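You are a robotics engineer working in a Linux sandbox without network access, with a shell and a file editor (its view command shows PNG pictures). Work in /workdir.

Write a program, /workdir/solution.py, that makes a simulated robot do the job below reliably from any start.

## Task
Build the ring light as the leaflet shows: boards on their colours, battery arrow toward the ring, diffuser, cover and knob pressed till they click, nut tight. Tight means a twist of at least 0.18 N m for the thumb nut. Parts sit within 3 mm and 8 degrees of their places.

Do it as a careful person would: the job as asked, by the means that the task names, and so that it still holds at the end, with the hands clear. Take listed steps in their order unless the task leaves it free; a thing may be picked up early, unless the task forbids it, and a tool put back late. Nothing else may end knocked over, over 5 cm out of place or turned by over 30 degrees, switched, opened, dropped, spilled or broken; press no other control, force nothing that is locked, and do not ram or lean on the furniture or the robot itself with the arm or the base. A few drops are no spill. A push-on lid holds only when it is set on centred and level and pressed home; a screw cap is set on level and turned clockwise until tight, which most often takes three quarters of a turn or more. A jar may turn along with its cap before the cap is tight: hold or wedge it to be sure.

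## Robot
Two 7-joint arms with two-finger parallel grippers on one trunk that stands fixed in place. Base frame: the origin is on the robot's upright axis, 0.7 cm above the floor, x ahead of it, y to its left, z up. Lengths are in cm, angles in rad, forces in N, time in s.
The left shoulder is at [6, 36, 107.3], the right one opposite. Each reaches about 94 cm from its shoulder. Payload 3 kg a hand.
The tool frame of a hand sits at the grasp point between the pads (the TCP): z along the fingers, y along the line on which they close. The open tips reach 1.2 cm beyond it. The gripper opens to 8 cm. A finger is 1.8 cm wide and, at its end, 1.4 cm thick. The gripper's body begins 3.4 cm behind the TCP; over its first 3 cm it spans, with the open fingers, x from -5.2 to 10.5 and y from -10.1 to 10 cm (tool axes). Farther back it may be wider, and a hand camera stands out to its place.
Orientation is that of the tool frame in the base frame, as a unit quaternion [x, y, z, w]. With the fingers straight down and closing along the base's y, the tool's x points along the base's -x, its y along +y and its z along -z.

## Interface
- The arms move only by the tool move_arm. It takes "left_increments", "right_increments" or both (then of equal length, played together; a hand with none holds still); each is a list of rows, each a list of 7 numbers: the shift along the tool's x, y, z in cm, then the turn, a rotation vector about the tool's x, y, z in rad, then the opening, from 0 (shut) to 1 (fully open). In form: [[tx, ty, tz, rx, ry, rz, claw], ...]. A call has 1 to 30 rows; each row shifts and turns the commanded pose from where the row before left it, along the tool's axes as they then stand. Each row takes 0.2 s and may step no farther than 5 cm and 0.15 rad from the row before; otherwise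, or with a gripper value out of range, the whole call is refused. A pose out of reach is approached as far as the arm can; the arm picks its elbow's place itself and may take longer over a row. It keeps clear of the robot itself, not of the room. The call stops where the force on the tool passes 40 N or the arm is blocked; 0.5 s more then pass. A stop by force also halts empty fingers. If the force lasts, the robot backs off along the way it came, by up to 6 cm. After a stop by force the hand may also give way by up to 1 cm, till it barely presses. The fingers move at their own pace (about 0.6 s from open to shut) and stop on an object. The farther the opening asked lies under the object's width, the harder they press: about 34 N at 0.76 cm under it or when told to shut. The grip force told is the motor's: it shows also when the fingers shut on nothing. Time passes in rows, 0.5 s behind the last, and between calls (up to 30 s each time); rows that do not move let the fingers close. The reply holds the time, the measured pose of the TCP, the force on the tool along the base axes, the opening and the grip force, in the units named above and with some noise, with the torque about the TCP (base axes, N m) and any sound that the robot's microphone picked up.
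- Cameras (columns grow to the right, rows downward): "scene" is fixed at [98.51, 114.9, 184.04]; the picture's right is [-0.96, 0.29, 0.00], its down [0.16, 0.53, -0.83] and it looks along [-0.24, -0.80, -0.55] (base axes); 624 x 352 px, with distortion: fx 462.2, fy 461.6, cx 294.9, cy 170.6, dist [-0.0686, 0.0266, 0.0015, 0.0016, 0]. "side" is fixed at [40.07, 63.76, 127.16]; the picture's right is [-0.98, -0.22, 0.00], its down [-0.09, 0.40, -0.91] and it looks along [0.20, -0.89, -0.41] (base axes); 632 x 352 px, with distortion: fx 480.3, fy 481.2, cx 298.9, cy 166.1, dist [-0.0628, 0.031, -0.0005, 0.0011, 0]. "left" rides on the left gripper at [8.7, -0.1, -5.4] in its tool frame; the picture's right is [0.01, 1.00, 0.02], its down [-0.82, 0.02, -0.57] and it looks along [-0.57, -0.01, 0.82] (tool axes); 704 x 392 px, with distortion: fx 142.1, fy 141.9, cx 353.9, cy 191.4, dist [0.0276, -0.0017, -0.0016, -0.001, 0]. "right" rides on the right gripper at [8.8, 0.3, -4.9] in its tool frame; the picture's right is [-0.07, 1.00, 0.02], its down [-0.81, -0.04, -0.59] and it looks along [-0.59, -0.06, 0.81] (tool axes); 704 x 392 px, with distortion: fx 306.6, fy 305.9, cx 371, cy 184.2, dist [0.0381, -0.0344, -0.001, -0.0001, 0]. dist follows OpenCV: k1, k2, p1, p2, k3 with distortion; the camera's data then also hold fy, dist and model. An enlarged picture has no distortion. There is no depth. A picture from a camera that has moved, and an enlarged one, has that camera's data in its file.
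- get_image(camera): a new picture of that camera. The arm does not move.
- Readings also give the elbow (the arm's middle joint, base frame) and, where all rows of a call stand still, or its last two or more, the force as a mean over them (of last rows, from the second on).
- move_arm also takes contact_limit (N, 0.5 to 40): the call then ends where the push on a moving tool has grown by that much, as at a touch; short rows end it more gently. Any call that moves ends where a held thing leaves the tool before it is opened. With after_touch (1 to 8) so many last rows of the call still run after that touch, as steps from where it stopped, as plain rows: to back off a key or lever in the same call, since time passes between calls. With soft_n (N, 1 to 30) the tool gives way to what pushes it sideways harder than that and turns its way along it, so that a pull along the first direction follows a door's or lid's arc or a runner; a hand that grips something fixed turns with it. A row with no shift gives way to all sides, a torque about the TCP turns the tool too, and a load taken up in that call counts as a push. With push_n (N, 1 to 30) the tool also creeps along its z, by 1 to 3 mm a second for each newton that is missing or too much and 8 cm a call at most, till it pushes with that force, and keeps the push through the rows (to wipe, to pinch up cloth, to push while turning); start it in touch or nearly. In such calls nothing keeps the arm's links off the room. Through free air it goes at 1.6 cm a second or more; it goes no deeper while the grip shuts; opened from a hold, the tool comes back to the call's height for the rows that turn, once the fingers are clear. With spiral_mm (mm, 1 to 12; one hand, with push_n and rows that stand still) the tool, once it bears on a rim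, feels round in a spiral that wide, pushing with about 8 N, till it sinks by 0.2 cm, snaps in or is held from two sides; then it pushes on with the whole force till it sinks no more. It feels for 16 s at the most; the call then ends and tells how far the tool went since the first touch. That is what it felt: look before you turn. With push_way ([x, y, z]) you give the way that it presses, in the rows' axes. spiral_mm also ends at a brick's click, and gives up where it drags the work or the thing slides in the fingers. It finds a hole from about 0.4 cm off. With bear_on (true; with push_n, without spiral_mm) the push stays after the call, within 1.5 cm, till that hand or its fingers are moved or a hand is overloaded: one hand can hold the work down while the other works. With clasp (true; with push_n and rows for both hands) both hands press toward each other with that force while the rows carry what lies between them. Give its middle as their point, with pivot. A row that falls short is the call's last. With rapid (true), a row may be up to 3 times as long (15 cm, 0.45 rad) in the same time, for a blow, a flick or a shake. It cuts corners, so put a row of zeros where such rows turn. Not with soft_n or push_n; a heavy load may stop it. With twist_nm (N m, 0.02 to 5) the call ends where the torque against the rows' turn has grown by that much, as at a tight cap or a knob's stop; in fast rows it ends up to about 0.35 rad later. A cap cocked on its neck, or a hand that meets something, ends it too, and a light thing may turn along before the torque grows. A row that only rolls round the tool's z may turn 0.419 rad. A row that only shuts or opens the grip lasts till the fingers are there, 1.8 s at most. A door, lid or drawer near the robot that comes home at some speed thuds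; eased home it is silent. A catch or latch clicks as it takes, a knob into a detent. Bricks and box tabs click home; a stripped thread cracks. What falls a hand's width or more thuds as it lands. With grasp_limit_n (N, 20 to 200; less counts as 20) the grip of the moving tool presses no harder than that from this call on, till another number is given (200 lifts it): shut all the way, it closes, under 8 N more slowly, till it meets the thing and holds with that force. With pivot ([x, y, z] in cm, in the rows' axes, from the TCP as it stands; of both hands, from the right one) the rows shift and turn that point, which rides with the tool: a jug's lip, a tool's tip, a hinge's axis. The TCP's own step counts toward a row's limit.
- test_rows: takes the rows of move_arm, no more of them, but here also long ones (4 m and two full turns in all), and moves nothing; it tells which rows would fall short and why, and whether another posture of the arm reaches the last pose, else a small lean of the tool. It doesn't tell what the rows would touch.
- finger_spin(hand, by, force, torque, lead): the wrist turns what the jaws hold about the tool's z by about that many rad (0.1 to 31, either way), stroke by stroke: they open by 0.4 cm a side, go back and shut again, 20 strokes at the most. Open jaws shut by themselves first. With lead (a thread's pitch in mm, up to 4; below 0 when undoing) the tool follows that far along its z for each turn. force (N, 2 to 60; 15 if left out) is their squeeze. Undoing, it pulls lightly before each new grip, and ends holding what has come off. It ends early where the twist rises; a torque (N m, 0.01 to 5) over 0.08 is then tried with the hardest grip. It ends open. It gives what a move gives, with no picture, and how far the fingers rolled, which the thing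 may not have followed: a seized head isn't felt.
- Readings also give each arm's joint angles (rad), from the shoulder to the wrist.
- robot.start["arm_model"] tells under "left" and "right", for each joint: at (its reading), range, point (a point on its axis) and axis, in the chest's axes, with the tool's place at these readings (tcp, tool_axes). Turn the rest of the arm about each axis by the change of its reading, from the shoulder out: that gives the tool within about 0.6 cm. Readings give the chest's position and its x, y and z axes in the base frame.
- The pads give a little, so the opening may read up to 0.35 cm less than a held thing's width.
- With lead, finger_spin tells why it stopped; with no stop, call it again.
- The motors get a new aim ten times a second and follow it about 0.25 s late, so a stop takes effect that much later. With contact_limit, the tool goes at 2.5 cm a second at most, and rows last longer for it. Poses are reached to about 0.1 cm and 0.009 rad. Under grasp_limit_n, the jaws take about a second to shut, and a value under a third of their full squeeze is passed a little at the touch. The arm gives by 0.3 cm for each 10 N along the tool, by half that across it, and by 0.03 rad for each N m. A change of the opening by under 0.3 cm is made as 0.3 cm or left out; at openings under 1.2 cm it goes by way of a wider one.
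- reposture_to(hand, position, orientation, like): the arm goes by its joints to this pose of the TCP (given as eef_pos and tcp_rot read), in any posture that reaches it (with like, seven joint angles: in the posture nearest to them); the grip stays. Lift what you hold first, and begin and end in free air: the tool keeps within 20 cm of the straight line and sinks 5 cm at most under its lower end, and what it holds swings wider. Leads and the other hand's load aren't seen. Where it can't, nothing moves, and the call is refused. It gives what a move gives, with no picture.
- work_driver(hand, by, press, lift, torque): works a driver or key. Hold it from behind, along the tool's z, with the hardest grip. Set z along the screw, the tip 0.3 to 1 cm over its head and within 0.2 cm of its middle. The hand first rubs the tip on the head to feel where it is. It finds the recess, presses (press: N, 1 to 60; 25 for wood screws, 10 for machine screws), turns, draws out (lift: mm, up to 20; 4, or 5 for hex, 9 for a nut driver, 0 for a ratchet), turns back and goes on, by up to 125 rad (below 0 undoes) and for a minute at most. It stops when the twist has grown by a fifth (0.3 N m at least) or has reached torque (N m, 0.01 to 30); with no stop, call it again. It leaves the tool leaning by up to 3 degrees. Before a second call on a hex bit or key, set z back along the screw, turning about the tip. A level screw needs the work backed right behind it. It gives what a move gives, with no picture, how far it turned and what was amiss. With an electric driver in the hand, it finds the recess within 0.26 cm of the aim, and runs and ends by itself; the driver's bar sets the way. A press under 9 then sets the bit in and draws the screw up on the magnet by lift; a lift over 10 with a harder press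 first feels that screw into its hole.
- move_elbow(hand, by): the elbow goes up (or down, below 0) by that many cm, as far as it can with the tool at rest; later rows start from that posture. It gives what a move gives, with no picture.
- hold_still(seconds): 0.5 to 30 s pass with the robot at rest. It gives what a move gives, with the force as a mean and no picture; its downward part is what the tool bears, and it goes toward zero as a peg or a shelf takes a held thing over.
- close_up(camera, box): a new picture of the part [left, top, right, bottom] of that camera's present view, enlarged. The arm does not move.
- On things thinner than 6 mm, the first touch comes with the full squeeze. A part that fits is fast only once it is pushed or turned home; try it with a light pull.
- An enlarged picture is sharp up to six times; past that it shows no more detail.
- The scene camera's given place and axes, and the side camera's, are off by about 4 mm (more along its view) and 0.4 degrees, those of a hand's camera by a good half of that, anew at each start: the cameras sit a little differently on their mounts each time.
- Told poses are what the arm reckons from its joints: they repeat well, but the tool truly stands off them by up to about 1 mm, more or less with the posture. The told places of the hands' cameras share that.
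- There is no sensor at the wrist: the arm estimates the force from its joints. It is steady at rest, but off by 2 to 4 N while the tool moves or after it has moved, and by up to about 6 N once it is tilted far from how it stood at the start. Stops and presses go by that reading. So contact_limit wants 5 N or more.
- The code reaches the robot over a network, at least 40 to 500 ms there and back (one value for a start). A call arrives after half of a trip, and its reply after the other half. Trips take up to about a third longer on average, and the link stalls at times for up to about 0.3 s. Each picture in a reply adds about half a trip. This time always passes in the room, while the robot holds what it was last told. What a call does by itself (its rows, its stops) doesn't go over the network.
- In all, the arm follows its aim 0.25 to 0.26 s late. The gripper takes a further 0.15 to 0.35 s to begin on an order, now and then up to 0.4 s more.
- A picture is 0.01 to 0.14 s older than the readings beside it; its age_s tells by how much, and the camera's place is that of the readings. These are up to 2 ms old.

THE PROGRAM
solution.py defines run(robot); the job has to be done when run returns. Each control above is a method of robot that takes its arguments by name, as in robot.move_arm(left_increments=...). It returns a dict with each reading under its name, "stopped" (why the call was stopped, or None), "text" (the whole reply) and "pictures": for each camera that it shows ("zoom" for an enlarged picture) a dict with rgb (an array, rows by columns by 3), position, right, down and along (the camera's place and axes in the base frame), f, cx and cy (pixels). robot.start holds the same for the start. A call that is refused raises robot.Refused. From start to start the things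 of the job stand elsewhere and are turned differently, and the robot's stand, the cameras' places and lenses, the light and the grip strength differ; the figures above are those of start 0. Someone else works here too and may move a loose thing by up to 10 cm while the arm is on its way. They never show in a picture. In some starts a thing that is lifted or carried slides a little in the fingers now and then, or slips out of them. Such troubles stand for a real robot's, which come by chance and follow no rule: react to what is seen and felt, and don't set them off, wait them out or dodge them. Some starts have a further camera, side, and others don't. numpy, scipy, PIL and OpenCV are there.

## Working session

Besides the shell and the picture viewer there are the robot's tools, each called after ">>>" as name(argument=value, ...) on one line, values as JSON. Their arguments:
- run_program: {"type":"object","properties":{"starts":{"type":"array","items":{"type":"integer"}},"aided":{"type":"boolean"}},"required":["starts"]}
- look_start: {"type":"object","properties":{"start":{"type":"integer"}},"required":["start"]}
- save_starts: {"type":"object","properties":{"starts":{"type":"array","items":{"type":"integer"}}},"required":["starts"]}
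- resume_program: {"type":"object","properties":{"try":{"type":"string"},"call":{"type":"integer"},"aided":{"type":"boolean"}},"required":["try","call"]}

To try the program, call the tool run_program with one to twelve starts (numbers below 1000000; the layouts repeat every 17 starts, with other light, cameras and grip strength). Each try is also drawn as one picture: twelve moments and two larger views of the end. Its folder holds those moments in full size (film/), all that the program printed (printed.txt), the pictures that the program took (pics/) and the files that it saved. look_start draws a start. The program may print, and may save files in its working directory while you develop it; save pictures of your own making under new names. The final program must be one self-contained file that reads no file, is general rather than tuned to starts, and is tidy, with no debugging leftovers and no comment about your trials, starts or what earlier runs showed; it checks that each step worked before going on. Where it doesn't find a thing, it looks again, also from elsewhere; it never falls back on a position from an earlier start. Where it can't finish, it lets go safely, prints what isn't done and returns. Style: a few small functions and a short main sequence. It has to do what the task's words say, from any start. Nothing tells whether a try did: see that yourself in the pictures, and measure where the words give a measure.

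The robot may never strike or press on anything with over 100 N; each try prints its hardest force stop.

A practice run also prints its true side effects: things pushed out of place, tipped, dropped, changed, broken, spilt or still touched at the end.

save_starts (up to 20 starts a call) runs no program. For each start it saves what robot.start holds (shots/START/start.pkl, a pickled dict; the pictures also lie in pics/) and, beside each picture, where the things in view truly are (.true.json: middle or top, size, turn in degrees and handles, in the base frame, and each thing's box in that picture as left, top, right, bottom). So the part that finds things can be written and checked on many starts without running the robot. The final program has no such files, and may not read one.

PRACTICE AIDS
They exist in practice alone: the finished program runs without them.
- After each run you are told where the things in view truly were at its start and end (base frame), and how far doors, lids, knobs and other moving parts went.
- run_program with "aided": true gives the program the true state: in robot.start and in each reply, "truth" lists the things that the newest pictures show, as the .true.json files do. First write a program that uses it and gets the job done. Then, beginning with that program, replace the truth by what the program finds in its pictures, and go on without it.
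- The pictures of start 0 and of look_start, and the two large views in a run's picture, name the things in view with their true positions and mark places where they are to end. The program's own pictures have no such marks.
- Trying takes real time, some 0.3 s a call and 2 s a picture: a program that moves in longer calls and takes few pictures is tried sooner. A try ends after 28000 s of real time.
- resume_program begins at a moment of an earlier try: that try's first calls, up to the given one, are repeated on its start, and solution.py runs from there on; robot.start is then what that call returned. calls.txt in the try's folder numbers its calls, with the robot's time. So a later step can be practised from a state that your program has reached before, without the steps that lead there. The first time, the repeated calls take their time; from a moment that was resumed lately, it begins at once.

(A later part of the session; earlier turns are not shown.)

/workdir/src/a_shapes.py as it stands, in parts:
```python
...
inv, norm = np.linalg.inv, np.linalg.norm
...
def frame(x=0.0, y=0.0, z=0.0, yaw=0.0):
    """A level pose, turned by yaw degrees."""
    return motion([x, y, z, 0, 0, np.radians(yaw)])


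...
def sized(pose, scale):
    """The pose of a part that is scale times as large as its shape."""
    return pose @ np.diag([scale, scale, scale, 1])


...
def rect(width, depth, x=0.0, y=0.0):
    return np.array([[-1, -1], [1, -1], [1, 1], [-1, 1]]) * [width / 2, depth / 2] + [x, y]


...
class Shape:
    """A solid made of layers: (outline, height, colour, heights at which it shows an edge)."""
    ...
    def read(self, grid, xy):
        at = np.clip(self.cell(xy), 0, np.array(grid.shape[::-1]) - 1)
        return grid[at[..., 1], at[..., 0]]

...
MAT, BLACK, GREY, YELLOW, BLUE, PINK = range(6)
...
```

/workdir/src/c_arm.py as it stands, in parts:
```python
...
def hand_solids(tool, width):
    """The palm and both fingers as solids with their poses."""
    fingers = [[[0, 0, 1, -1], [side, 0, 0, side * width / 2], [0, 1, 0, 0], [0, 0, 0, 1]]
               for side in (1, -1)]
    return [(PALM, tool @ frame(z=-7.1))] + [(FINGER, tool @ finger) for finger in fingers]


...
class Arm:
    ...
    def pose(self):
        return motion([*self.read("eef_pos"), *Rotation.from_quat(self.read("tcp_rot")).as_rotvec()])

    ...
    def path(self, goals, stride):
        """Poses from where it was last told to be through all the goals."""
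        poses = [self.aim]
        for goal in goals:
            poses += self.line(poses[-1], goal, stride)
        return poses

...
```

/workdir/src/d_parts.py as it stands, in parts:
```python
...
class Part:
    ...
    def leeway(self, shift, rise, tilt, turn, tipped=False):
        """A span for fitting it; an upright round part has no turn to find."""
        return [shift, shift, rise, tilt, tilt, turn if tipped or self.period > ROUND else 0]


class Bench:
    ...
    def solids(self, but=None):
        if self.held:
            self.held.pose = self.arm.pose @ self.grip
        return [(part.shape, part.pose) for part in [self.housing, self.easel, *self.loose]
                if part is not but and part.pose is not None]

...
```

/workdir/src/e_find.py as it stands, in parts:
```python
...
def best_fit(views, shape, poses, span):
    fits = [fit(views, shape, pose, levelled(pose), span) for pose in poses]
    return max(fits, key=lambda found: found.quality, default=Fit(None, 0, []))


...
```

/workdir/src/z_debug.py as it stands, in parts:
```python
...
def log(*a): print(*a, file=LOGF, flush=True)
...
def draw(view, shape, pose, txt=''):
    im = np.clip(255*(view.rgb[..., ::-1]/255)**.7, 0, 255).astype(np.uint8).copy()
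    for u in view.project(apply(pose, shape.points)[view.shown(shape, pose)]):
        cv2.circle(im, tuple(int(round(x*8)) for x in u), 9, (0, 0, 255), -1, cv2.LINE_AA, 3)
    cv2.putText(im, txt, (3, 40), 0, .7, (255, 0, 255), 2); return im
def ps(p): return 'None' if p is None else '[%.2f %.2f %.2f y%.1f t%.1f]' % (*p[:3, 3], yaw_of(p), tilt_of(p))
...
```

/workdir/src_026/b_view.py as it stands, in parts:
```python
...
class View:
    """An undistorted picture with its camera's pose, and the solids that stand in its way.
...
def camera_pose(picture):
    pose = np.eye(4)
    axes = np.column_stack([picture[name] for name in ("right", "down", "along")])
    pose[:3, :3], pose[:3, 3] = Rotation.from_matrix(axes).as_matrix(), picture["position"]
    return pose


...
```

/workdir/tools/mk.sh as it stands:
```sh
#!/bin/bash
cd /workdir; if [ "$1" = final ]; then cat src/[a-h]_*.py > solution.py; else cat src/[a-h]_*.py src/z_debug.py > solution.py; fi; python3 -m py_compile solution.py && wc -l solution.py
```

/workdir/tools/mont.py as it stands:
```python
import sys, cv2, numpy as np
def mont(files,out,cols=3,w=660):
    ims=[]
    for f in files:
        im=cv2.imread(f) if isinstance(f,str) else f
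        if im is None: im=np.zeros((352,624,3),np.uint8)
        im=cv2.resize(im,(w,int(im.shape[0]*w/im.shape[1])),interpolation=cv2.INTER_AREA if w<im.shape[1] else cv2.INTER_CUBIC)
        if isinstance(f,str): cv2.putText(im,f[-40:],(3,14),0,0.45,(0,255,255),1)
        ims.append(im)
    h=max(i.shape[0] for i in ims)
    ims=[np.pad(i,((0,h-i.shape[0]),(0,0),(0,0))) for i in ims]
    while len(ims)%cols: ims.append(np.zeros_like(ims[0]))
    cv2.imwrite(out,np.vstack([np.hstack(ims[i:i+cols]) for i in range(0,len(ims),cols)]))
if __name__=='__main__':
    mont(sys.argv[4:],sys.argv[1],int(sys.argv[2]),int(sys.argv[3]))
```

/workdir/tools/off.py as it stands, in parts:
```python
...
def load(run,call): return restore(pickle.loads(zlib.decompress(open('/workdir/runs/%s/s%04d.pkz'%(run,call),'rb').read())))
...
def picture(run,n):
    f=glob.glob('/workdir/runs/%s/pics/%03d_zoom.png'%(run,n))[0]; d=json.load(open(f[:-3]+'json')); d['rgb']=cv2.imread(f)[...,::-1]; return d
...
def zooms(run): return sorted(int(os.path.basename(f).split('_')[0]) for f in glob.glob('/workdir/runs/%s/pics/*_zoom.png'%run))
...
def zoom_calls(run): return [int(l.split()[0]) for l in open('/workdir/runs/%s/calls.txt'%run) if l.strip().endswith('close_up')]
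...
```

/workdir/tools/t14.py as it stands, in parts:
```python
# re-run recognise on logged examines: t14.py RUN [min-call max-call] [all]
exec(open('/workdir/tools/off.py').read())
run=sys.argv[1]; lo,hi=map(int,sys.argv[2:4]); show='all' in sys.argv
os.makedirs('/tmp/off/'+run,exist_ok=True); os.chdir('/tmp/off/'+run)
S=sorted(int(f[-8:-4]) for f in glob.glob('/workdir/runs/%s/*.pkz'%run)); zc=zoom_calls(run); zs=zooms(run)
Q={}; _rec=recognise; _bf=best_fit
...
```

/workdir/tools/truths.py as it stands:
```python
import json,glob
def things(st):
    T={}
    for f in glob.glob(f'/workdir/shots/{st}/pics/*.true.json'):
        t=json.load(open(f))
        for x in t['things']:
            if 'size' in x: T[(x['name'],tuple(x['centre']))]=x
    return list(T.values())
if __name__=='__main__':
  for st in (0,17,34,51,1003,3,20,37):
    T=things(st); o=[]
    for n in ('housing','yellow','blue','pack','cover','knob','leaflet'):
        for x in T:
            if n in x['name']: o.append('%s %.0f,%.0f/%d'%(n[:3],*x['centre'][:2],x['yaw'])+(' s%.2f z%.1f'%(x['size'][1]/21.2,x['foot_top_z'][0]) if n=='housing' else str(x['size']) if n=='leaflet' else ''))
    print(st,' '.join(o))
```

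```bash
cd /workdir && sed -n 1132,1222p runs/030_start198/log.txt | grep -v "examine x" | cut -c1-260; grep -n easel runs/030_start198/log.txt; ls runs/030_start198 | grep -v -E "^f[0-9]|pkz"; ls runs/030_start198/film; sed -n 1425,1440p runs/030_start198/calls.txt | cut -c1-300
```

```text
== tip knob
  examine knob [83.58 -42.44 75.29 y-0.0 t0.0] -> True [83.59 -42.41 75.42 y0.0 t0.0] call 1426 t=2257 real 3269
TIP knob 0 69 True 4s
  pick knob pitch -24 w 2.06 open 3.26 h 1.62 twist -131 stretch 69.7 call 1426 t=2257 real 3273
      fit 737 track v1 dof2 q0.92 n200 mm [ 0.3  2.  -0. ] deg [ 0. -0. -0.]
      fit 738 track v1 dof2 q0.92 n201 mm [ 0.3  2.  -0. ] deg [ 0. -0. -0.]
      fit 739 track v1 dof2 q0.92 n201 mm [ 0.3  2.  -0. ] deg [ 0. -0. -0.]
      fit 740 track v1 dof2 q0.92 n201 mm [ 0.  0. -0.] deg [ 0. -0. -0.]
    move [] [] 1 F [0.5 0.1 0.2] tcp [ 83.74 -41.76  79.22] tw -131 Mz 0.14 w 3.23 stops so far: 1, the hardest at 40 N | stopped in row 3 (right hand): the force on the tool passed its limit at 40 N (the readings are from after the 
  TROUBLE in pick stopped in row 3 (right hand): the force on the tool passed its limit at 40 N (the reading
RESULT knob stopped in row 3 (right hand): the force on the tool passed its limit at 40 N (the readings are from after the stop); the commanded pose is now the measured one
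  free_hand w 3.23 call 1429 t=2271 real 3283
== tip knob
  examine knob [83.63 -42.22 75.42 y0.0 t0.0] -> True [83.63 -42.43 75.42 y0.0 t0.0] call 1438 t=2283 real 3294
TIP knob 0 69 True 4s
  pick knob pitch -24 w 2.06 open 3.26 h 1.62 twist -131 stretch 69.8 call 1438 t=2283 real 3298
      fit 748 track v1 dof2 q0.90 n199 mm [ 0.1  2.3 -0. ] deg [ 0. -0. -0.]
      fit 749 track v1 dof2 q0.90 n199 mm [ 0.1  2.3 -0. ] deg [ 0. -0. -0.]
      fit 750 track v1 dof2 q0.90 n199 mm [ 0.1  2.3 -0. ] deg [ 0. -0. -0.]
      fit 751 track v1 dof2 q0.90 n199 mm [ 0.  0. -0.] deg [ 0. -0. -0.]
    move [] [] 1 F [-0.4 -0.3 -0.3] tcp [ 83.6  -41.96  79.07] tw -130 Mz 0.28 w 3.25 stops so far: 2, the hardest at 40 N | stopped in row 3 (right hand): the force on the tool passed its limit at 40 N (the readings are from after the 
  TROUBLE in pick stopped in row 3 (right hand): the force on the tool passed its limit at 40 N (the reading
RESULT knob stopped in row 3 (right hand): the force on the tool passed its limit at 40 N (the readings are from after the stop); the commanded pose is now the measured one
  free_hand w 3.25 call 1441 t=2297 real 3307
== tip knob
  examine knob [83.64 -42.20 75.42 y0.0 t0.0] -> True [83.61 -42.43 75.42 y0.0 t0.0] call 1450 t=2308 real 3317
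TIP knob 0 69 True 4s
  pick knob pitch -24 w 2.06 open 3.26 h 1.62 twist -131 stretch 69.7 call 1450 t=2308 real 3321
      fit 759 track v1 dof2 q0.92 n199 mm [ 0.3  1.5 -0. ] deg [ 0. -0. -0.]
      fit 760 track v1 dof2 q0.92 n199 mm [ 0.3  1.6 -0. ] deg [ 0. -0. -0.]
      fit 761 track v1 dof2 q0.92 n199 mm [ 0.3  1.6 -0. ] deg [ 0. -0. -0.]
      fit 762 track v1 dof2 q0.92 n199 mm [ 0.  0. -0.] deg [ 0. -0. -0.]
      fit 763 track v1 dof2 q0.26 n181 mm [ 0.6 -1.2  0. ] deg [ 0. -0. -0.]
      fit 764 track v1 dof2 q0.91 n181 mm [-0.2  2.6 -0. ] deg [ 0.  0. -0.]
      fit 765 track v1 dof2 q0.91 n181 mm [-0.2  2.6 -0. ] deg [ 0.  0. -0.]
      fit 766 track v2 dof2 q0.62 n382 mm [ 0.1 -0.1 -0. ] deg [ 0. -0. -0.]
    settle 6 [ 0.14 -0.35 -0.02]
    move [] ['contact_limit'] 1 F [ 0.1  0.  -0.4] tcp [ 83.61 -41.74  77.13] tw -131 Mz 0.17 w 3.25 stops so far: 2, the hardest at 40 N | stopped in row 4 (right hand): the force on the tool changed by as much as was asked
  TROUBLE in pick the fingers met something beside the knob
RESULT knob the fingers met something beside the knob
  free_hand w 3.25 call 1461 t=2329 real 3347
== tip knob
  examine knob [83.62 -42.02 75.42 y-0.0 t0.0] -> True [83.64 -42.42 75.42 y0.0 t0.0] call 1470 t=2340 real 3359
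TIP knob 0 69 True 4s
  pick knob pitch -24 w 2.06 open 3.26 h 1.62 twist -131 stretch 69.8 call 1470 t=2340 real 3363
      fit 774 track v1 dof2 q0.90 n198 mm [-0.   1.9 -0. ] deg [ 0. -0. -0.]
      fit 775 track v1 dof2 q0.90 n198 mm [-0.   1.9 -0. ] deg [ 0. -0. -0.]
      fit 776 track v1 dof2 q0.90 n198 mm [-0.   1.9 -0. ] deg [ 0. -0. -0.]
      fit 777 track v1 dof2 q0.90 n198 mm [ 0.  0. -0.] deg [ 0. -0. -0.]
      fit 778 track v1 dof2 q0.93 n181 mm [-0.2  1.6 -0. ] deg [ 0. -0. -0.]
      fit 779 track v1 dof2 q0.93 n181 mm [-0.2  1.7 -0. ] deg [ 0. -0. -0.]
      fit 780 track v1 dof2 q0.93 n181 mm [-0.2  1.7 -0. ] deg [ 0. -0. -0.]
      fit 781 track v2 dof2 q0.64 n381 mm [-0.  -0.2 -0. ] deg [-0.  0. -0.]
    settle 1 [ 0.23 -0.07  0.08]
    move [] ['contact_limit'] 1 F [-0.2 -0.2  1.6] tcp [ 83.59 -41.66  77.05] tw -131 Mz 0.13 w 3.30 stops so far: 2, the hardest at 40 N
      fit 782 track v1 dof2 q0.90 n132 mm [ 0.3  2.9 -0. ] deg [-0. -0.  0.]
      fit 783 track v1 dof2 q0.93 n129 mm [ 0.4  3.  -0. ] deg [-0. -0. -0.]
      fit 784 track v1 dof2 q0.93 n129 mm [ 0.4  3.  -0. ] deg [-0. -0. -0.]
      fit 785 track v1 dof2 q0.93 n129 mm [ 0.   0.1 -0. ] deg [-0. -0. -0.]
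      fit 786 pick v1 dof4 q0.94 n130 mm [-0.7 -0.1  0.4] deg [-0.  -0.3  0. ]
  picked w 1.95 F 32
  set_down [77.50 -48.20 76.38 y-180.0 t69.0] call 1478 t=2358 real 3381
      fit 787 check_grip v1 dof0 q0.19 n128 mm [-0.  0. -0.] deg [ 0.  0. -0.]
4:  easel [89.54 -13.00 74.90 y-0.6 t0.0] counter 24.0 tint [-0.13 -0.25  5.22]
calls.txt
film
film.png
log.txt
pics
printed.txt
solution.py
00_0s.png
01_64s.png
02_141s.png
03_238s.png
04_366s.png
05_563s.png
06_944s.png
07_1179s.png
08_1454s.png
09_1800s.png
10_2214s.png
11_2699s.png
1425 2257.2 s move_arm
1426 2257.3 s close_up
1427 2268.8 s move_arm
1428 2268.9 s close_up
1429 2270.8 s move_arm
1430 2271.6 s move_arm
1431 2272.3 s move_arm
1432 2273.1 s move_arm
1433 2274.3 s move_arm
1434 2275.9 s move_arm
1435 2279.6 s move_arm
1436 2279.7 s close_up
1437 2283.0 s move_arm
1438 2283.1 s close_up
1439 2294.7 s move_arm
1440 2294.8 s close_up
```

```bash
cd /workdir && python3 tools/mont.py /tmp/m.png 3 500 runs/030_start306/f247.jpg runs/030_start306/f262.jpg runs/030_start306/f312.jpg runs/030_start306/f317.jpg runs/030_start306/f275.jpg runs/030_start306/f214.jpg
```

```text
(no output)
```

View /tmp/m.png

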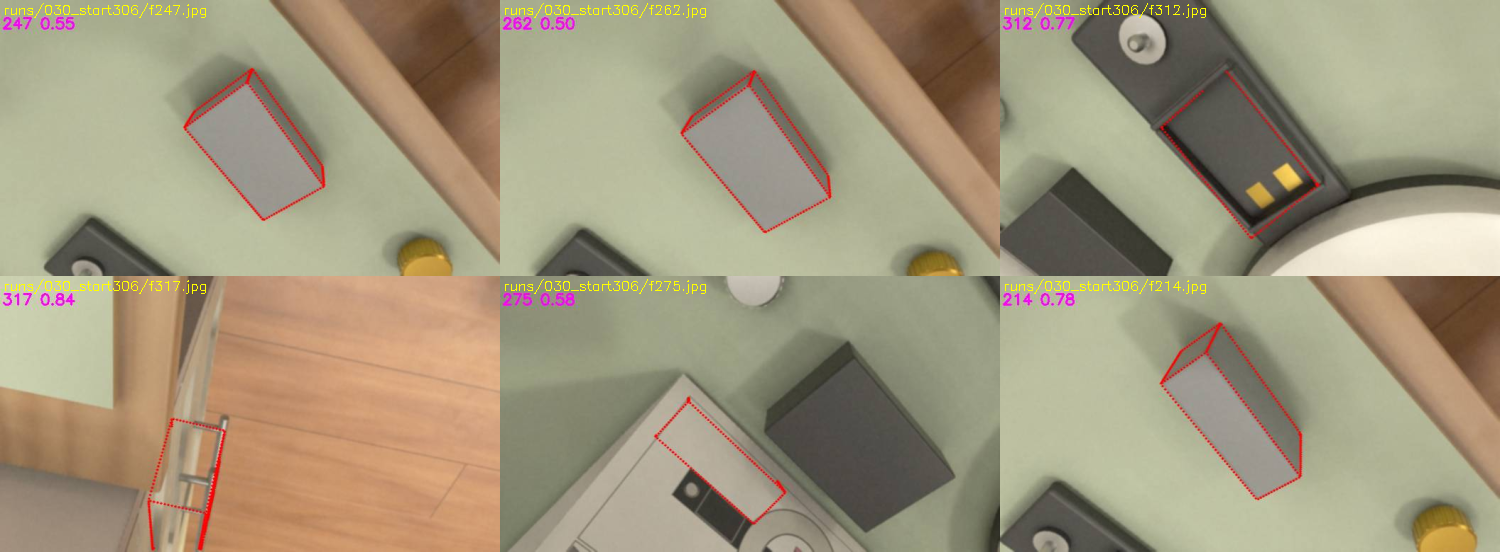

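```bash
cd /workdir && awk '/^== battery/{f=1} f' runs/030_start306/log.txt | grep -E "^(==|TIP|RESULT)|TROUBLE|examine battery|pick |set_down|survey" | cut -c1-200 | head -60; grep -B12 -m1 "can't be gripped" runs/030_start306/log.txt | cut -c1-160
```

```text
== battery call 521 t=1095 real 1325
  survey 0 call 525 t=1101 real 1330
  examine battery [55.25 -42.50 74.65 y-105.0 t0.0] -> False [55.28 -42.50 74.57 y-104.0 t0.0] call 539 t=1128 real 1380
  examine battery [69.00 -38.50 74.65 y-95.0 t0.0] -> False [55.28 -42.50 74.57 y-104.0 t0.0] call 543 t=1160 real 1424
  examine battery [83.75 -17.50 77.95 y85.0 t0.0] -> False [55.28 -42.50 74.57 y-104.0 t0.0] call 547 t=1192 real 1442
  examine battery [84.25 -11.25 77.95 y-95.0 t0.0] -> False [55.28 -42.50 74.57 y-104.0 t0.0] call 551 t=1199 real 1473
  survey -18 call 551 t=1199 real 1473
  examine battery [55.25 -42.50 74.65 y-105.0 t0.0] -> False [55.30 -42.48 74.56 y-103.3 t0.0] call 566 t=1254 real 1539
  examine battery [69.00 -38.50 74.65 y-95.0 t0.0] -> False [55.30 -42.48 74.56 y-103.3 t0.0] call 570 t=1285 real 1579
  examine battery [95.00 -6.50 74.65 y10.0 t0.0] -> False [55.30 -42.48 74.56 y-103.3 t0.0] call 570 t=1285 real 1579
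  examine battery [84.25 -12.25 77.95 y-95.0 t0.0] -> False [55.30 -42.48 74.56 y-103.3 t0.0] call 574 t=1313 real 1621
  survey 12 call 574 t=1313 real 1621
  examine battery [55.25 -42.50 74.65 y75.0 t0.0] -> False [55.27 -42.58 74.17 y76.5 t0.0] call 588 t=1363 real 1683
  examine battery [69.00 -38.25 74.65 y-95.0 t0.0] -> False [55.27 -42.58 74.17 y76.5 t0.0] call 592 t=1393 real 1726
  examine battery [50.50 14.00 75.75 y85.0 t0.0] -> True [50.49 12.60 75.78 y77.7 t90.0] call 594 t=1423 real 1757
  examine battery [50.49 12.60 75.78 y77.7 t90.0] -> True [50.74 12.70 75.77 y82.8 t90.0] call 605 t=1455 real 1791
  examine battery [50.74 12.70 75.77 y82.8 t90.0] -> True [50.87 12.93 75.67 y83.7 t90.0] call 616 t=1486 real 1824
  examine battery [50.87 12.93 75.67 y83.7 t90.0] -> False [50.87 12.93 75.67 y83.7 t90.0] call 628 t=1518 real 1849
  survey 0 call 628 t=1518 real 1849
  examine battery [55.25 -42.50 74.65 y75.0 t0.0] -> False [50.87 12.93 75.67 y83.7 t90.0] call 642 t=1550 real 1897
  examine battery [69.00 -38.50 74.65 y-95.0 t0.0] -> False [50.87 12.93 75.67 y83.7 t90.0] call 646 t=1578 real 1934
  examine battery [83.75 -17.50 77.95 y85.0 t0.0] -> False [50.87 12.93 75.67 y83.7 t90.0] call 650 t=1605 real 1951
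  examine battery [84.25 -11.50 77.95 y-95.0 t0.0] -> False [50.87 12.93 75.67 y83.7 t90.0] call 654 t=1613 real 1981
  survey -18 call 654 t=1613 real 1981
  examine battery [55.25 -42.50 74.65 y-105.0 t0.0] -> False [55.30 -42.49 74.48 y-103.8 t0.0] call 668 t=1665 real 2036
  examine battery [69.00 -38.50 74.65 y-95.0 t0.0] -> False [55.30 -42.49 74.48 y-103.8 t0.0] call 672 t=1692 real 2074
  examine battery [95.00 -6.50 74.65 y10.0 t0.0] -> False [55.30 -42.49 74.48 y-103.8 t0.0] call 672 t=1692 real 2074
  examine battery [84.25 -12.25 77.95 y-95.0 t0.0] -> False [55.30 -42.49 74.48 y-103.8 t0.0] call 676 t=1721 real 2117
  survey 12 call 676 t=1721 real 2117
  examine battery [55.25 -42.50 74.65 y75.0 t0.0] -> False [55.30 -42.55 74.17 y76.3 t0.0] call 690 t=1773 real 2183
  examine battery [69.00 -38.25 74.65 y-95.0 t0.0] -> False [55.30 -42.55 74.17 y76.3 t0.0] call 694 t=1805 real 2225
  examine battery [50.50 14.00 74.65 y85.0 t0.0] -> False [55.30 -42.55 74.17 y76.3 t0.0] call 696 t=1834 real 2254
  examine battery [83.50 -20.00 77.95 y85.0 t0.0] -> False [55.30 -42.55 74.17 y76.3 t0.0] call 700 t=1856 real 2289
  examine battery [55.30 -42.55 74.17 y76.3 t0.0] -> False [55.30 -42.55 74.17 y76.3 t0.0] call 713 t=1899 real 2337
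  survey 0 call 713 t=1899 real 2337
  examine battery [55.25 -42.50 74.65 y75.0 t0.0] -> False [55.27 -42.51 74.63 y76.1 t0.0] call 727 t=1950 real 2397
  examine battery [69.00 -38.50 74.65 y-95.0 t0.0] -> False [55.27 -42.51 74.63 y76.1 t0.0] call 731 t=1980 real 2436
  examine battery [82.25 -45.25 76.85 y100.0 t0.0] -> False [55.27 -42.51 74.63 y76.1 t0.0] call 735 t=2010 real 2476
  examine battery [84.25 -11.50 77.95 y-95.0 t0.0] -> False [55.27 -42.51 74.63 y76.1 t0.0] call 739 t=2041 real 2518
  survey -18 call 739 t=2041 real 2518
  examine battery [55.25 -42.50 74.65 y75.0 t0.0] -> False [55.30 -42.49 74.67 y75.6 t0.0] call 753 t=2093 real 2579
  examine battery [69.00 -38.50 74.65 y-95.0 t0.0] -> False [55.30 -42.49 74.67 y75.6 t0.0] call 757 t=2124 real 2619
  examine battery [84.25 -12.25 77.95 y-95.0 t0.0] -> False [55.30 -42.49 74.67 y75.6 t0.0] call 761 t=2154 real 2662
  examine battery [95.00 -6.50 74.65 y5.0 t0.0] -> False [55.30 -42.49 74.67 y75.6 t0.0] call 761 t=2154 real 2662
  survey 12 call 761 t=2154 real 2662
  examine battery [55.25 -42.50 74.65 y75.0 t0.0] -> False [55.29 -42.59 74.17 y76.5 t0.0] call 776 t=2207 real 2729
  examine battery [69.00 -38.25 74.65 y-95.0 t0.0] -> False [55.29 -42.59 74.17 y76.5 t0.0] call 780 t=2240 real 2773
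  examine battery [50.50 14.00 74.65 y85.0 t0.0] -> False [55.29 -42.59 74.17 y76.5 t0.0] call 782 t=2270 real 2802
  examine battery [69.00 -44.75 74.65 y175.0 t0.0] -> False [55.29 -42.59 74.17 y76.5 t0.0] call 786 t=2292 real 2843
  examine battery [55.29 -42.59 74.17 y76.5 t0.0] -> False [55.29 -42.59 74.17 y76.5 t0.0] call 799 t=2338 real 2899
  survey 0 call 799 t=2338 real 2899
  examine battery [55.25 -42.50 74.65 y75.0 t0.0] -> False [55.29 -42.50 74.53 y76.2 t0.0] call 813 t=2391 real 2966
  examine battery [69.00 -38.50 74.65 y-95.0 t0.0] -> False [55.29 -42.50 74.53 y76.2 t0.0] call 817 t=2425 real 3011
  examine battery [82.25 -45.25 76.85 y100.0 t0.0] -> False [55.29 -42.50 74.53 y76.2 t0.0] call 821 t=2458 real 3057
  examine battery [84.25 -11.25 77.95 y-95.0 t0.0] -> False [55.29 -42.50 74.53 y76.2 t0.0] call 826 t=2491 real 3101
  survey -18 call 826 t=2491 real 3101
  examine battery [55.25 -42.50 74.65 y-105.0 t0.0] -> False [55.32 -42.49 74.56 y-103.9 t0.0] call 840 t=2543 real 3166
  examine battery [69.00 -38.50 74.65 y-95.0 t0.0] -> False [55.32 -42.49 74.56 y-103.9 t0.0] call 844 t=2575 real 3211
  examine battery [95.00 -6.50 74.65 y5.0 t0.0] -> False [55.32 -42.49 74.56 y-103.9 t0.0] call 844 t=2575 real 3211
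  examine battery [84.25 -12.25 77.95 y-95.0 t0.0] -> False [55.32 -42.49 74.56 y-103.9 t0.0] call 848 t=2609 real 3256
```

```bash
cd /workdir && sed -n 530,672p runs/030_start198/log.txt | grep -E "^(==|TIP|RESULT)|TROUBLE|examine|pick |set_down|survey" | cut -c1-160; cat runs/030_start198/printed.txt | tail -20 | cut -c1-300
```

```text
== tip cover
      fit 357 examine x1 dof4 q0.91 n744 [84.17 -35.83 75.29 y96.1 t0.0]
      fit 358 examine x1 dof2 q0.00 n0 [84.17 -35.83 75.29 y96.1 t0.0]
      fit 359 examine x1 dof2 q0.00 n0 [84.17 -35.83 75.29 y-83.9 t0.0]
      fit 360 examine x1 dof2 q0.47 n896 [83.98 -35.68 77.61 y96.1 t180.0]
      fit 361 examine x1 dof2 q0.21 n896 [84.13 -35.66 77.61 y-83.9 t180.0]
  examine cover [84.18 -35.78 75.53 y96.5 t0.0] -> True [84.17 -35.83 75.42 y96.1 t0.0] call 593 t=1062 real 1259
TIP cover 0 75 True 0s
  pick cover pitch -18 w 6.74 open 7.94 h 2.07 twist -39 stretch 64.4 call 593 t=1062 real 1259
      fit 374 pick v1 dof4 q0.95 n284 mm [-1.5 -0.8  1. ] deg [-0.   0.1  0. ]
  set_down [78.37 -48.21 77.58 y-128.9 t75.0] call 602 t=1073 real 1273
      fit 379 examine x1 dof4 q0.33 n688 [78.47 -48.48 77.59 y-130.8 t90.0]
      fit 380 examine x6 dof4 q0.35 n683 [78.69 -48.37 75.14 y-131.4 t0.0]
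      fit 381 examine x2 dof6 q0.51 n692 [78.92 -49.02 76.74 y-134.3 t113.3]
      fit 382 examine x12 dof4 q0.33 n688 [78.47 -48.48 77.59 y-130.8 t90.0]
      fit 383 examine x1 dof6 q0.51 n692 [78.93 -49.02 76.73 y-134.3 t113.3]
  examine cover [78.32 -48.22 77.78 y-128.8 t75.2] -> False [78.32 -48.22 77.78 y-128.8 t75.2] call 622 t=1105 real 1324
  survey 0 call 622 t=1105 real 1324
      fit 388 examine x1 dof4 q0.88 n683 [75.20 -45.45 75.32 y48.5 t0.0]
      fit 389 examine x1 dof2 q0.00 n0 [75.20 -45.45 75.32 y48.5 t0.0]
      fit 390 examine x1 dof2 q0.00 n0 [75.20 -45.45 75.32 y-131.5 t0.0]
      fit 391 examine x1 dof2 q0.74 n896 [75.19 -45.47 77.64 y48.5 t180.0]
      fit 392 examine x1 dof2 q0.74 n896 [75.19 -45.47 77.64 y-131.5 t180.0]
  examine cover [75.25 -45.50 75.42 y50.0 t0.0] -> True [75.20 -45.45 77.74 y48.5 t180.0] call 636 t=1142 real 1352
RESULT tip cover [75.20 -45.45 77.74 y48.5 t180.0] 180 [([75.3, -45.4, 76.6], -131.0, 180)]
== tip cover
      fit 393 examine x1 dof4 q0.91 n685 [75.20 -45.45 77.62 y48.6 t180.0]
      fit 394 examine x1 dof2 q0.67 n896 [75.21 -45.47 77.62 y48.6 t180.0]
      fit 395 examine x1 dof2 q0.67 n896 [75.21 -45.47 77.62 y-131.4 t180.0]
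      fit 396 examine x1 dof2 q0.00 n0 [75.20 -45.45 75.30 y48.6 t0.0]
      fit 397 examine x1 dof2 q0.00 n0 [75.20 -45.45 75.30 y-131.4 t0.0]
  examine cover [75.20 -45.45 77.74 y48.5 t180.0] -> True [75.20 -45.45 77.74 y-131.4 t180.0] call 641 t=1150 real 1358
TIP cover -180 75 True 0s
  pick cover pitch 45 w 6.74 open 7.94 h 0.50 twist 101 stretch 53.7 call 641 t=1150 real 1359
      fit 410 pick v1 dof4 q0.97 n281 mm [ 0.7  0.  -0.8] deg [-0.   0.4  0. ]
  set_down [72.57 -48.62 78.18 y-176.4 t105.0] call 649 t=1162 real 1372
      fit 415 examine x1 dof4 q0.94 n747 [72.62 -49.36 77.52 y-176.5 t90.0]
      fit 416 examine x1 dof2 q0.75 n896 [72.70 -49.36 77.52 y-176.5 t90.0]
      fit 417 examine x1 dof2 q0.75 n896 [72.70 -49.36 77.52 y3.5 t90.0]
      fit 418 examine x1 dof2 q0.53 n1036 [72.65 -46.98 77.52 y-176.5 t90.0]
      fit 419 examine x1 dof2 q0.57 n1036 [72.67 -46.97 77.52 y3.5 t90.0]
  examine cover [72.58 -48.63 78.09 y-176.6 t104.8] -> True [72.62 -49.36 77.65 y3.5 t90.0] call 672 t=1198 real 1411
RESULT tip cover [72.62 -49.36 77.65 y3.5 t90.0] -90 [([72.6, -48.1, 77.7], -176.0, 90)]
== cover call 673 t=1198 real 1412
      fit 420 examine x1 dof4 q0.94 n2244 [74.68 -15.03 75.35 y-101.1 t0.0]
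  examine housing [74.68 -15.05 75.42 y-101.1 t0.0] -> True [74.68 -15.03 75.42 y-101.1 t0.0] call 677 t=1205 real 1418
  survey 0 call 677 t=1205 real 1418
      fit 425 examine x1 dof4 q0.25 n744 [72.58 -47.60 77.03 y12.0 t0.0]
      fit 426 examine x6 dof4 q0.44 n744 [72.60 -47.16 77.34 y3.6 t0.0]
      fit 427 examine x2 dof6 q0.48 n746 [72.76 -48.45 76.80 y3.3 t17.7]
      fit 428 examine x12 dof4 q0.93 n747 [72.63 -49.36 77.51 y-176.5 t90.0]
      fit 429 examine x1 dof2 q0.81 n896 [72.69 -49.37 77.51 y-176.5 t90.0]
      fit 430 examine x1 dof2 q0.81 n896 [72.69 -49.37 77.51 y3.5 t90.0]
      fit 431 examine x1 dof2 q0.57 n1034 [72.68 -46.98 77.51 y-176.5 t90.0]
      fit 432 examine x1 dof2 q0.57 n1034 [72.69 -46.98 77.51 y3.5 t90.0]
  examine cover [72.50 -48.25 76.52 y20.0 t0.0] -> True [72.63 -49.36 77.65 y3.5 t90.0] call 695 t=1250 real 1463
  pick cover pitch 54 w 6.74 open 7.94 h 1.94 twist 58 stretch 59.1 call 695 t=1250 real 1463
      fit 445 pick v1 dof4 q0.97 n186 mm [0.2 0.1 0.3] deg [-0.   1.4  0. ]
  set_down [72.52 -50.30 76.00 y3.5 t15.0] call 708 t=1269 real 1481
      fit 450 examine x1 dof4 q0.96 n2243 [74.69 -15.02 75.41 y-101.1 t0.0]
  examine housing [74.68 -15.03 75.42 y-101.1 t0.0] -> True [74.69 -15.02 75.42 y-101.1 t0.0] call 727 t=1294 real 1518
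      fit 451 examine x1 dof4 q0.92 n744 [72.44 -50.04 75.32 y3.6 t0.0]
      fit 452 examine x1 dof2 q0.00 n0 [72.44 -50.04 75.32 y3.6 t0.0]
      fit 453 examine x1 dof2 q0.00 n0 [72.44 -50.04 75.32 y-176.4 t0.0]
      fit 454 examine x1 dof2 q0.50 n896 [72.63 -49.85 77.64 y3.6 t180.0]
      fit 455 examine x1 dof2 q0.50 n896 [72.63 -49.85 77.64 y-176.4 t180.0]
  examine cover [72.54 -50.40 75.99 y3.5 t15.5] -> True [72.44 -50.04 75.42 y3.6 t0.0] call 731 t=1302 real 1525
  pick cover pitch -0 w 4.50 open 5.70 h 2.42 twist -30 stretch 59.7 call 731 t=1302 real 1525
The ring light is built.
```

```bash
cd /workdir && cat tools/off.py; cat > /tmp/t15.py <<'E'
exec(open('/workdir/tools/off.py').read())
run='030_start306'; os.makedirs('/tmp/off/'+run,exist_ok=True); os.chdir('/tmp/off/'+run)
S=sorted(int(f[-8:-4]) for f in glob.glob('/workdir/runs/%s/*.pkz'%run)); zc=zoom_calls(run); zs=zooms(run)
for c in (539,566):
    b=load(run,max(s for s in S if s<c)); p=[q for q in b.loose if q.name=='battery'][0]
    i=zc.index(c); views=[]
    for n in zs[i-1:i+1]:
        pic=picture(run,n); views.append(View(pic,b.mount,hand_solids(camera_pose(pic)@inv(b.arm.camera),8)+b.solids(p)))
    g=sized(frame(55.27,-42.5,74.65,76),b.scale)
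    for sh in (Shape((rect(5.9, 3.5), 2.05, GREY, [0, 2.05]),spacing=.15),Shape((rect(6, 3.6), 2.1, GREY, [0, 2.1]),spacing=.15),Shape((rect(5.9, 3.5), 2.05, GREY, [2.05]),spacing=.15)):
        f=best_fit(views,sh,[g],p.leeway(1,.4,0,.15)); print(c,f.quality,ps(f.pose))
    cv2.imwrite('/tmp/m.png',np.hstack([cv2.resize(draw(v,sh,f.pose@frame(30),''),(800,500)) for v in views]))
E
tools/mk.sh; python3 /tmp/t15.py
```

```text
# offline access to program + debug layer
import os,sys,glob; sys.path.insert(0,'/workdir/tools'); os.makedirs('/tmp/off',exist_ok=True); os.chdir('/tmp/off')
exec(''.join(open(f).read() for f in sorted(glob.glob('/workdir/src/[a-h]_*.py'))+['/workdir/src/z_debug.py']))
from mont import mont
import json
def load(run,call): return restore(pickle.loads(zlib.decompress(open('/workdir/runs/%s/s%04d.pkz'%(run,call),'rb').read())))
def from_log(run):
    L=open('/workdir/runs/%s/log.txt'%run).read().split('\n'); g=lambda k:[l for l in L if l.startswith('  '+k)][0]
    P=lambda l:[frame(*map(float,m)) for m in re.findall(r'\[(\S+) (\S+) (\S+) y(\S+) t',l)]
    class R: start=pickle.load(open('/workdir/shots/%d/start.pkl'%(int(run.split('start')[1])%17),'rb'))
    b=Bench(R,kit()); s=b.scale=float(g('cal').split(' s ')[1].split()[0]); b.housing.pose=sized(P(g('cal'))[0],s); b.level=b.housing.pose[2,3]
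    b.easel.pose=P(g('easel'))[0]; b.counter=float(g('easel').split('counter')[1].split()[0])
    for p,q in zip(b.loose,P(g('stock'))): q[2,3]=b.level; p.pose=sized(q,s)
    for i,t in ((0,90),(2,0)): b.loose[i].seats=b.loose[i+1].seats=[frame(yaw=t+k)@frame(POCKET,0,FLOOR) for k in (0,180)]
    loc=apply(inv(b.easel.pose),np.insert(CHART,2,0,axis=2)); b.mat=(abs(loc[...,1])<39)&(loc[...,0]>-33)&(loc[...,0]<18)
    return b
def picture(run,n):
    f=glob.glob('/workdir/runs/%s/pics/%03d_zoom.png'%(run,n))[0]; d=json.load(open(f[:-3]+'json')); d['rgb']=cv2.imread(f)[...,::-1]; return d
from truths import things
def truth_pose(t,s):
    p=frame(*t['centre'][:2],t['foot_top_z'][0],t['yaw'])
    if 'housing' in t['name']: p=p@frame(-6.3*s)
    if 'light board' in t['name']: p=p@frame(0,.95*s,0,90)
    return sized(p,s)
NAMES={'yellow board':'yellow light board','blue board':'blue light board','battery':'battery pack','cradle':'phone cradle','cover':'battery cover','diffuser':'diffuser ring','nut':'thumb nut','knob':'dimmer knob'}
def zooms(run): return sorted(int(os.path.basename(f).split('_')[0]) for f in glob.glob('/workdir/runs/%s/pics/*_zoom.png'%run))
def surveyed(run):
    b=from_log(run); l=[l for l in open('/workdir/runs/%s/log.txt'%run) if l.startswith('  cal')][0]
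    b.mount=motion(eval(l.split('mount')[1])); views=[]
    for n in zooms(run)[:5]:
        p=picture(run,n); views.append(View(p,b.mount,hand_solids(camera_pose(p)@inv(b.arm.camera),8)))
    G['tag']='take_stock'; G['calls']=0; find_surroundings(b,views); return b,views
def zoom_calls(run): return [int(l.split()[0]) for l in open('/workdir/runs/%s/calls.txt'%run) if l.strip().endswith('close_up')]
def now(): return ''
1596 solution.py
539 0.7681583868740961 [55.28 -42.51 74.59 y76.2 t0.0]
539 0.7409466525166684 [55.36 -42.50 74.35 y76.1 t0.0]
539 0.9107591821194085 [55.26 -42.53 74.63 y76.2 t0.0]
566 0.7618643082044545 [55.28 -42.47 74.51 y76.3 t0.0]
566 0.7350364911854573 [55.35 -42.47 74.34 y76.1 t0.0]
566 0.9285133546329454 [55.28 -42.47 74.51 y76.2 t0.0]
```

View /tmp/m.png

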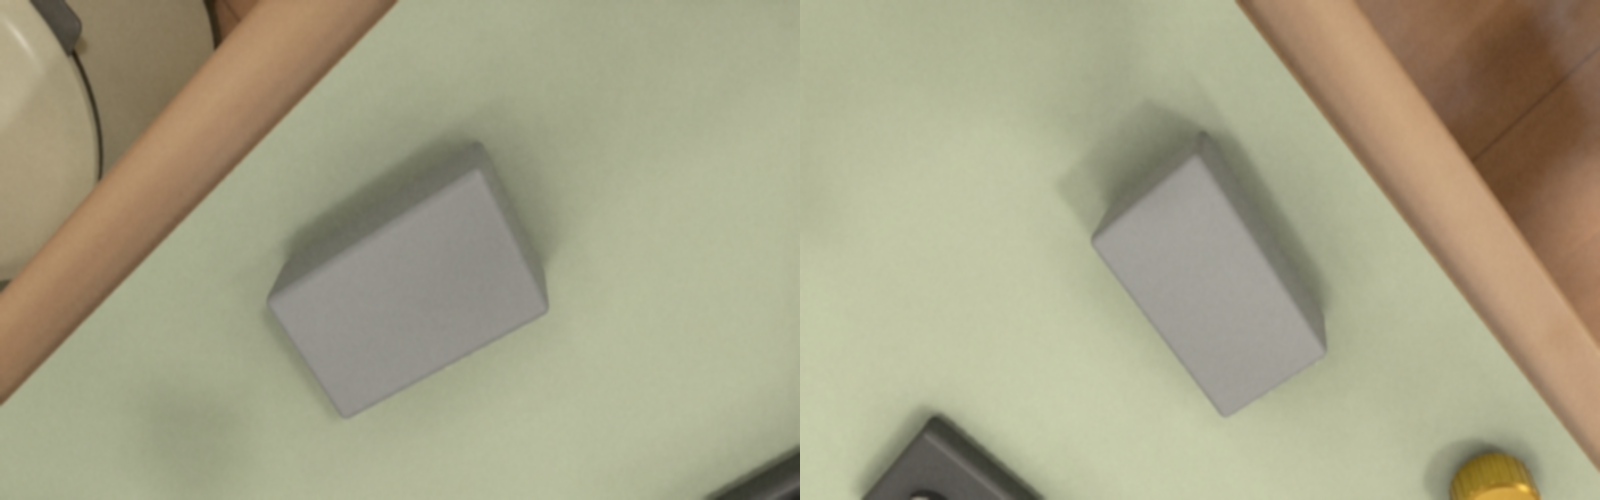

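```bash
cd /workdir && cat > solution.py <<'E'
import numpy as np
from scipy.spatial.transform import Rotation
def run(robot):
    r = robot.start
    def show(r): print(r['right_eef_pos'], r['right_ft_force'], r['right_joint angles'], r['right_elbow'], r.get('stopped'))
    r = robot.get_image(camera='scene'); show(r)
    R = Rotation.from_quat(r['right_tcp_rot']).as_matrix()
    d = R.T @ [0, 0, -1]
    for k in range(9):
        r = robot.move_arm(right_increments=[[*(0.55*d).tolist(), 0, 0, 0, 3.26/8]]); show(r)
        if r['stopped']: break
    robot.get_image(camera='scene')
E
```

```text
(no output)
```

>>> resume_program(try="030_start198", call=1428, aided=true)

```text
start 198: the program crashed; ended at 2269 s after 1 calls; force stops 0; side effects: none; picture: runs/031_start198/film.png
truly, at the start (base frame, cm): ring light housing middle [73.7, -20.7, 77.0], turned -101.0 degrees; yellow light board middle [68.8, -53.8, 76.2], turned 93.0 degrees; blue light board middle [61.3, -53.6, 76.2], turned 96.0 degrees; yellow light board middle [76.7, -53.6, 76.2], turned 76.0 degrees; blue light board middle [85.0, -51.2, 76.2], turned 133.0 degrees; battery pack middle [62.4, -37.2, 76.4], turned -128.0 degrees; phone cradle middle [61.7, -1.9, 77.3], turned -15.0 degrees; battery cover middle [84.2, -35.7, 76.6], turned 96.0 degrees; diffuser ring middle [75.2, 10.4, 76.5], turned 137.0 degrees; thumb nut middle [62.6, -26.2, 76.1], turned 38.0 degrees; dimmer knob middle [83.5, -42.4, 76.2], turned -25.0 degrees; green backdrop board middle [82.4, -20.5, 75.0], turned -91.0 degrees; ring light leaflet middle [98.1, -20.6, 88.5], turned -91.0 degrees; pair of orange shorts middle [71.7, 44.3, 94.4], its own corners (two of the hem, then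 the upper outer ends) [[67.6, 45.4, 91.2], [67.8, 33.5, 91.2], [78.6, 32.3, 91.5], [81.4, 46.4, 91.3]], the middle of its top edge [73.8, 36.6, 91.2], 18% lying open
truly, at the end (base frame, cm): ring light housing middle [73.1, -21.0, 77.0], turned -100.0 degrees; yellow light board middle [81.1, -16.4, 77.2], turned -100.0 degrees; blue light board middle [73.0, -22.2, 77.2], turned 170.0 degrees; yellow light board middle [67.1, -14.0, 77.2], turned 81.0 degrees; blue light board middle [75.3, -8.2, 77.2], turned -10.0 degrees; battery pack middle [71.8, -29.3, 77.4], turned -100.0 degrees; phone cradle middle [74.1, -15.2, 78.6], turned -100.0 degrees; battery cover middle [71.7, -29.3, 77.6], turned -100.0 degrees; diffuser ring middle [74.1, -15.2, 77.4], turned 142.0 degrees; thumb nut middle [74.1, -15.2, 78.2], turned -49.0 degrees; dimmer knob middle [83.6, -42.4, 76.2], turned -25.0 degrees; green backdrop board middle [82.6, -20.4, 75.0], turned -91.0 degrees; ring light leaflet middle [98.3, -20.6, 88.5], turned -91.0 degrees; pair of orange shorts middle [71.7, 44.3, 94.4], its own corners (two of the hem, then the upper outer ends) [[67.6, 45.4, 91.2], [67.8, 33.5, 91.2], [78.6, 32.3, 91.5], [81.4, 46.4, 91.3]], the middle of its top edge [73.8, 36.6, 91.2], 18% lying open; plywood slice middle [80.6, -43.5, 42.5], turned -91.0 degrees; plywood slice middle [72.4, -43.5, 42.5], turned -91.0 degrees
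Traceback (most recent call last):
  File "solution.py", line 6, in run
    r = robot.get_image(camera='scene'); show(r)
                                         ~~~~^^^
  File "solution.py", line 5, in show
    def show(r): print(r['right_eef_pos'], r['right_ft_force'], r['right_joint angles'], r['right_elbow'], r.get('stopped'))
                       ~^^^^^^^^^^^^^^^^^
KeyError: 'right_eef_pos'
```

```bash
cd /workdir && sed -i "s/r = robot.get_image(camera='scene'); show(r)/robot.get_image(camera='scene'); r = robot.hold_still(seconds=0.5); show(r)/" solution.py
```

```text
(no output)
```

>>> resume_program(try="030_start198", call=1428, aided=true)

```text
start 198: the program ran to its end; ended at 2278 s after 12 calls; force stops 0; side effects: ring leaflet is still touched; picture: runs/032_start198/film.png
truly, at the start (base frame, cm): ring light housing middle [73.7, -20.7, 77.0], turned -101.0 degrees; yellow light board middle [68.8, -53.8, 76.2], turned 93.0 degrees; blue light board middle [61.3, -53.6, 76.2], turned 96.0 degrees; yellow light board middle [76.7, -53.6, 76.2], turned 76.0 degrees; blue light board middle [85.0, -51.2, 76.2], turned 133.0 degrees; battery pack middle [62.4, -37.2, 76.4], turned -128.0 degrees; phone cradle middle [61.7, -1.9, 77.3], turned -15.0 degrees; battery cover middle [84.2, -35.7, 76.6], turned 96.0 degrees; diffuser ring middle [75.2, 10.4, 76.5], turned 137.0 degrees; thumb nut middle [62.6, -26.2, 76.1], turned 38.0 degrees; dimmer knob middle [83.5, -42.4, 76.2], turned -25.0 degrees; green backdrop board middle [82.4, -20.5, 75.0], turned -91.0 degrees; ring light leaflet middle [98.1, -20.6, 88.5], turned -91.0 degrees; pair of orange shorts middle [71.7, 44.3, 94.4], its own corners (two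 of the hem, then the upper outer ends) [[67.6, 45.4, 91.2], [67.8, 33.5, 91.2], [78.6, 32.3, 91.5], [81.4, 46.4, 91.3]], the middle of its top edge [73.8, 36.6, 91.2], 18% lying open
truly, at the end (base frame, cm): ring light housing middle [73.1, -21.0, 77.0], turned -100.0 degrees; phone cradle middle [74.1, -15.2, 78.6], turned -100.0 degrees; battery cover middle [71.7, -29.3, 77.6], turned -100.0 degrees; diffuser ring middle [74.1, -15.2, 77.4], turned 142.0 degrees; thumb nut middle [74.1, -15.2, 78.2], turned -49.0 degrees; dimmer knob middle [83.6, -42.4, 76.2], turned -25.0 degrees; green backdrop board middle [82.6, -20.4, 75.0], turned -91.0 degrees; ring light leaflet middle [98.9, -20.5, 88.5], turned -89.0 degrees; plywood slice middle [80.6, -43.5, 42.5], turned -91.0 degrees; pair of orange shorts middle [71.7, 44.3, 94.4], its own corners (two of the hem, then the upper outer ends) [[67.6, 45.4, 91.2], [67.8, 33.5, 91.2], [78.6, 32.3, 91.5], [81.4, 46.4, 91.3]], the middle of its top edge [73.8, 36.6, 91.2], 18% lying open; plywood slice middle [72.4, -43.5, 42.5], turned -91.0 degrees; neck piece middle [72.5, -32.8, 42.8], turned -91.0 degrees; plywood slice middle [80.7, -55.6, 42.5], turned -91.0 degrees; plywood slice middle [71.7, -55.5, 42.5], turned -91.0 degrees; plywood slice middle [63.4, -43.4, 42.5], turned -91.0 degrees; iron foot middle [77.6, -21.9, 43.4], turned -91.0 degrees
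[83.63, -42.08, 84.0] [-2.9, 0.9, -0.5] [0.33, 1.134, -0.565, 1.056, 0.106, 1.044, 1.58] [37.32, -30.0, 114.29] None
[83.63, -42.07, 83.55] [-3.0, 0.6, 0.0] [0.328, 1.141, -0.564, 1.052, 0.106, 1.038, 1.581] [37.39, -30.01, 114.09] None
[83.63, -42.08, 82.93] [-2.2, 0.4, -0.4] [0.325, 1.154, -0.56, 1.047, 0.108, 1.033, 1.585] [37.48, -30.01, 113.68] None
[83.63, -42.08, 82.37] [-2.2, -0.3, -0.8] [0.323, 1.164, -0.559, 1.042, 0.108, 1.028, 1.588] [37.49, -30.1, 113.4] None
[83.62, -42.13, 81.89] [-2.6, -0.3, -0.6] [0.319, 1.171, -0.557, 1.04, 0.11, 1.023, 1.59] [37.59, -30.09, 113.1] None
[83.63, -42.08, 81.32] [-2.2, -0.2, -0.2] [0.318, 1.182, -0.555, 1.035, 0.11, 1.018, 1.593] [37.71, -30.1, 112.79] None
[83.65, -42.04, 80.8] [-4.1, 0.5, 2.4] [0.316, 1.19, -0.552, 1.031, 0.112, 1.011, 1.595] [37.69, -30.21, 112.5] None
[83.61, -42.08, 80.22] [-3.5, 0.8, 2.0] [0.316, 1.201, -0.552, 1.03, 0.11, 1.002, 1.599] [37.79, -30.22, 112.19] None
[83.68, -42.13, 79.75] [-4.2, 1.3, 3.1] [0.314, 1.21, -0.55, 1.025, 0.112, 0.993, 1.602] [37.8, -30.18, 111.9] None
[83.65, -42.11, 79.12] [-3.7, 1.2, 2.2] [0.311, 1.222, -0.548, 1.019, 0.112, 0.99, 1.606] [37.91, -30.3, 111.49] None
```

```bash
cd /workdir && tools/mk.sh && cat tools/truths.py; python3 - <<'E'
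import glob,json,re
T={}
for d in glob.glob('/workdir/shots/*'):
    n=int(d.split('/')[-1])
    for f in glob.glob(d+'/**/*.true.json',recursive=True):
        j=json.load(open(f)); j=j if isinstance(j,list) else j.get('things',j)
        for t in j:
            if 'leaflet' in t['name']: T.setdefault(n%17,{})['l']=t
            if 'backdrop' in t['name']: T.setdefault(n%17,{})['m']=t
for k in sorted(T):
    l,m=T[k]['l'],T[k]['m']; es=[]
    for f in sorted(glob.glob('/workdir/runs/02[2-6]_start*/log.txt')):
        n=int(f.split('start')[1].split('/')[0])
        if n%17==k:
            e=[x for x in open(f) if x.startswith('  easel')]
            if e: es.append('%d:%s'%(n,re.sub(r' t0.0','',e[0].split('easel ')[1].split(' counter')[0])))
    print(k,l['centre'],l.get('size'),l['yaw'],m['centre'],m.get('size'),*es)
E
```

```text
1596 solution.py
import json,glob
def things(st):
    T={}
    for f in glob.glob(f'/workdir/shots/{st}/pics/*.true.json'):
        t=json.load(open(f))
        for x in t['things']:
            if 'size' in x: T[(x['name'],tuple(x['centre']))]=x
    return list(T.values())
if __name__=='__main__':
  for st in (0,17,34,51,1003,3,20,37):
    T=things(st); o=[]
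    for n in ('housing','yellow','blue','pack','cover','knob','leaflet'):
        for x in T:
            if n in x['name']: o.append('%s %.0f,%.0f/%d'%(n[:3],*x['centre'][:2],x['yaw'])+(' s%.2f z%.1f'%(x['size'][1]/21.2,x['foot_top_z'][0]) if n=='housing' else str(x['size']) if n=='leaflet' else ''))
    print(st,' '.join(o))Traceback (most recent call last):
  File "<stdin>", line 11, in <module>
KeyError: 'l'
```

```bash
cd /workdir && cat > tools/easel.py <<'E'
import glob,json,re,sys
sys.path.insert(0,'/workdir/tools'); from truths import things
for k in range(17):
    try: T=things(k); l=[t for t in T if 'leaflet' in t['name']][0]; m=[t for t in T if 'backdrop' in t['name']]
    except Exception as e: print(k,'-'); continue
    es=[]
    for f in sorted(glob.glob('/workdir/runs/0[2-9][0-9]_start*/log.txt')):
        n=int(f.split('start')[1].split('/')[0])
        if n%17==k and f.split('runs/')[1]>sys.argv[1]:
            e=[x for x in open(f) if x.startswith('  easel')]
            if e: es.append('%d:%s'%(n,re.sub(r' t0.0| 7\d\.\d\d','',e[0].split('easel ')[1].split(' counter')[0])))
    print(k,l['centre'][:2],l.get('size'),l['yaw'],m and m[0]['centre'][:2],*sorted(set(es)))
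E
python3 tools/easel.py 022
```

```text
0 -
1 -
2 -
3 -
4 -
5 -
6 -
7 [98.8, -19.1] [40.3, 18.5, 25.5] -92.0 [82.9, -18.6] 194:[89.49 -18.50 y-1.1] 194:[89.56 -18.50 y-1.1] 7:[90.07 -18.24 y-0.9]
8 -
9 -
10 -
11 -
12 -
13 -
14 -
15 -
16 -
```

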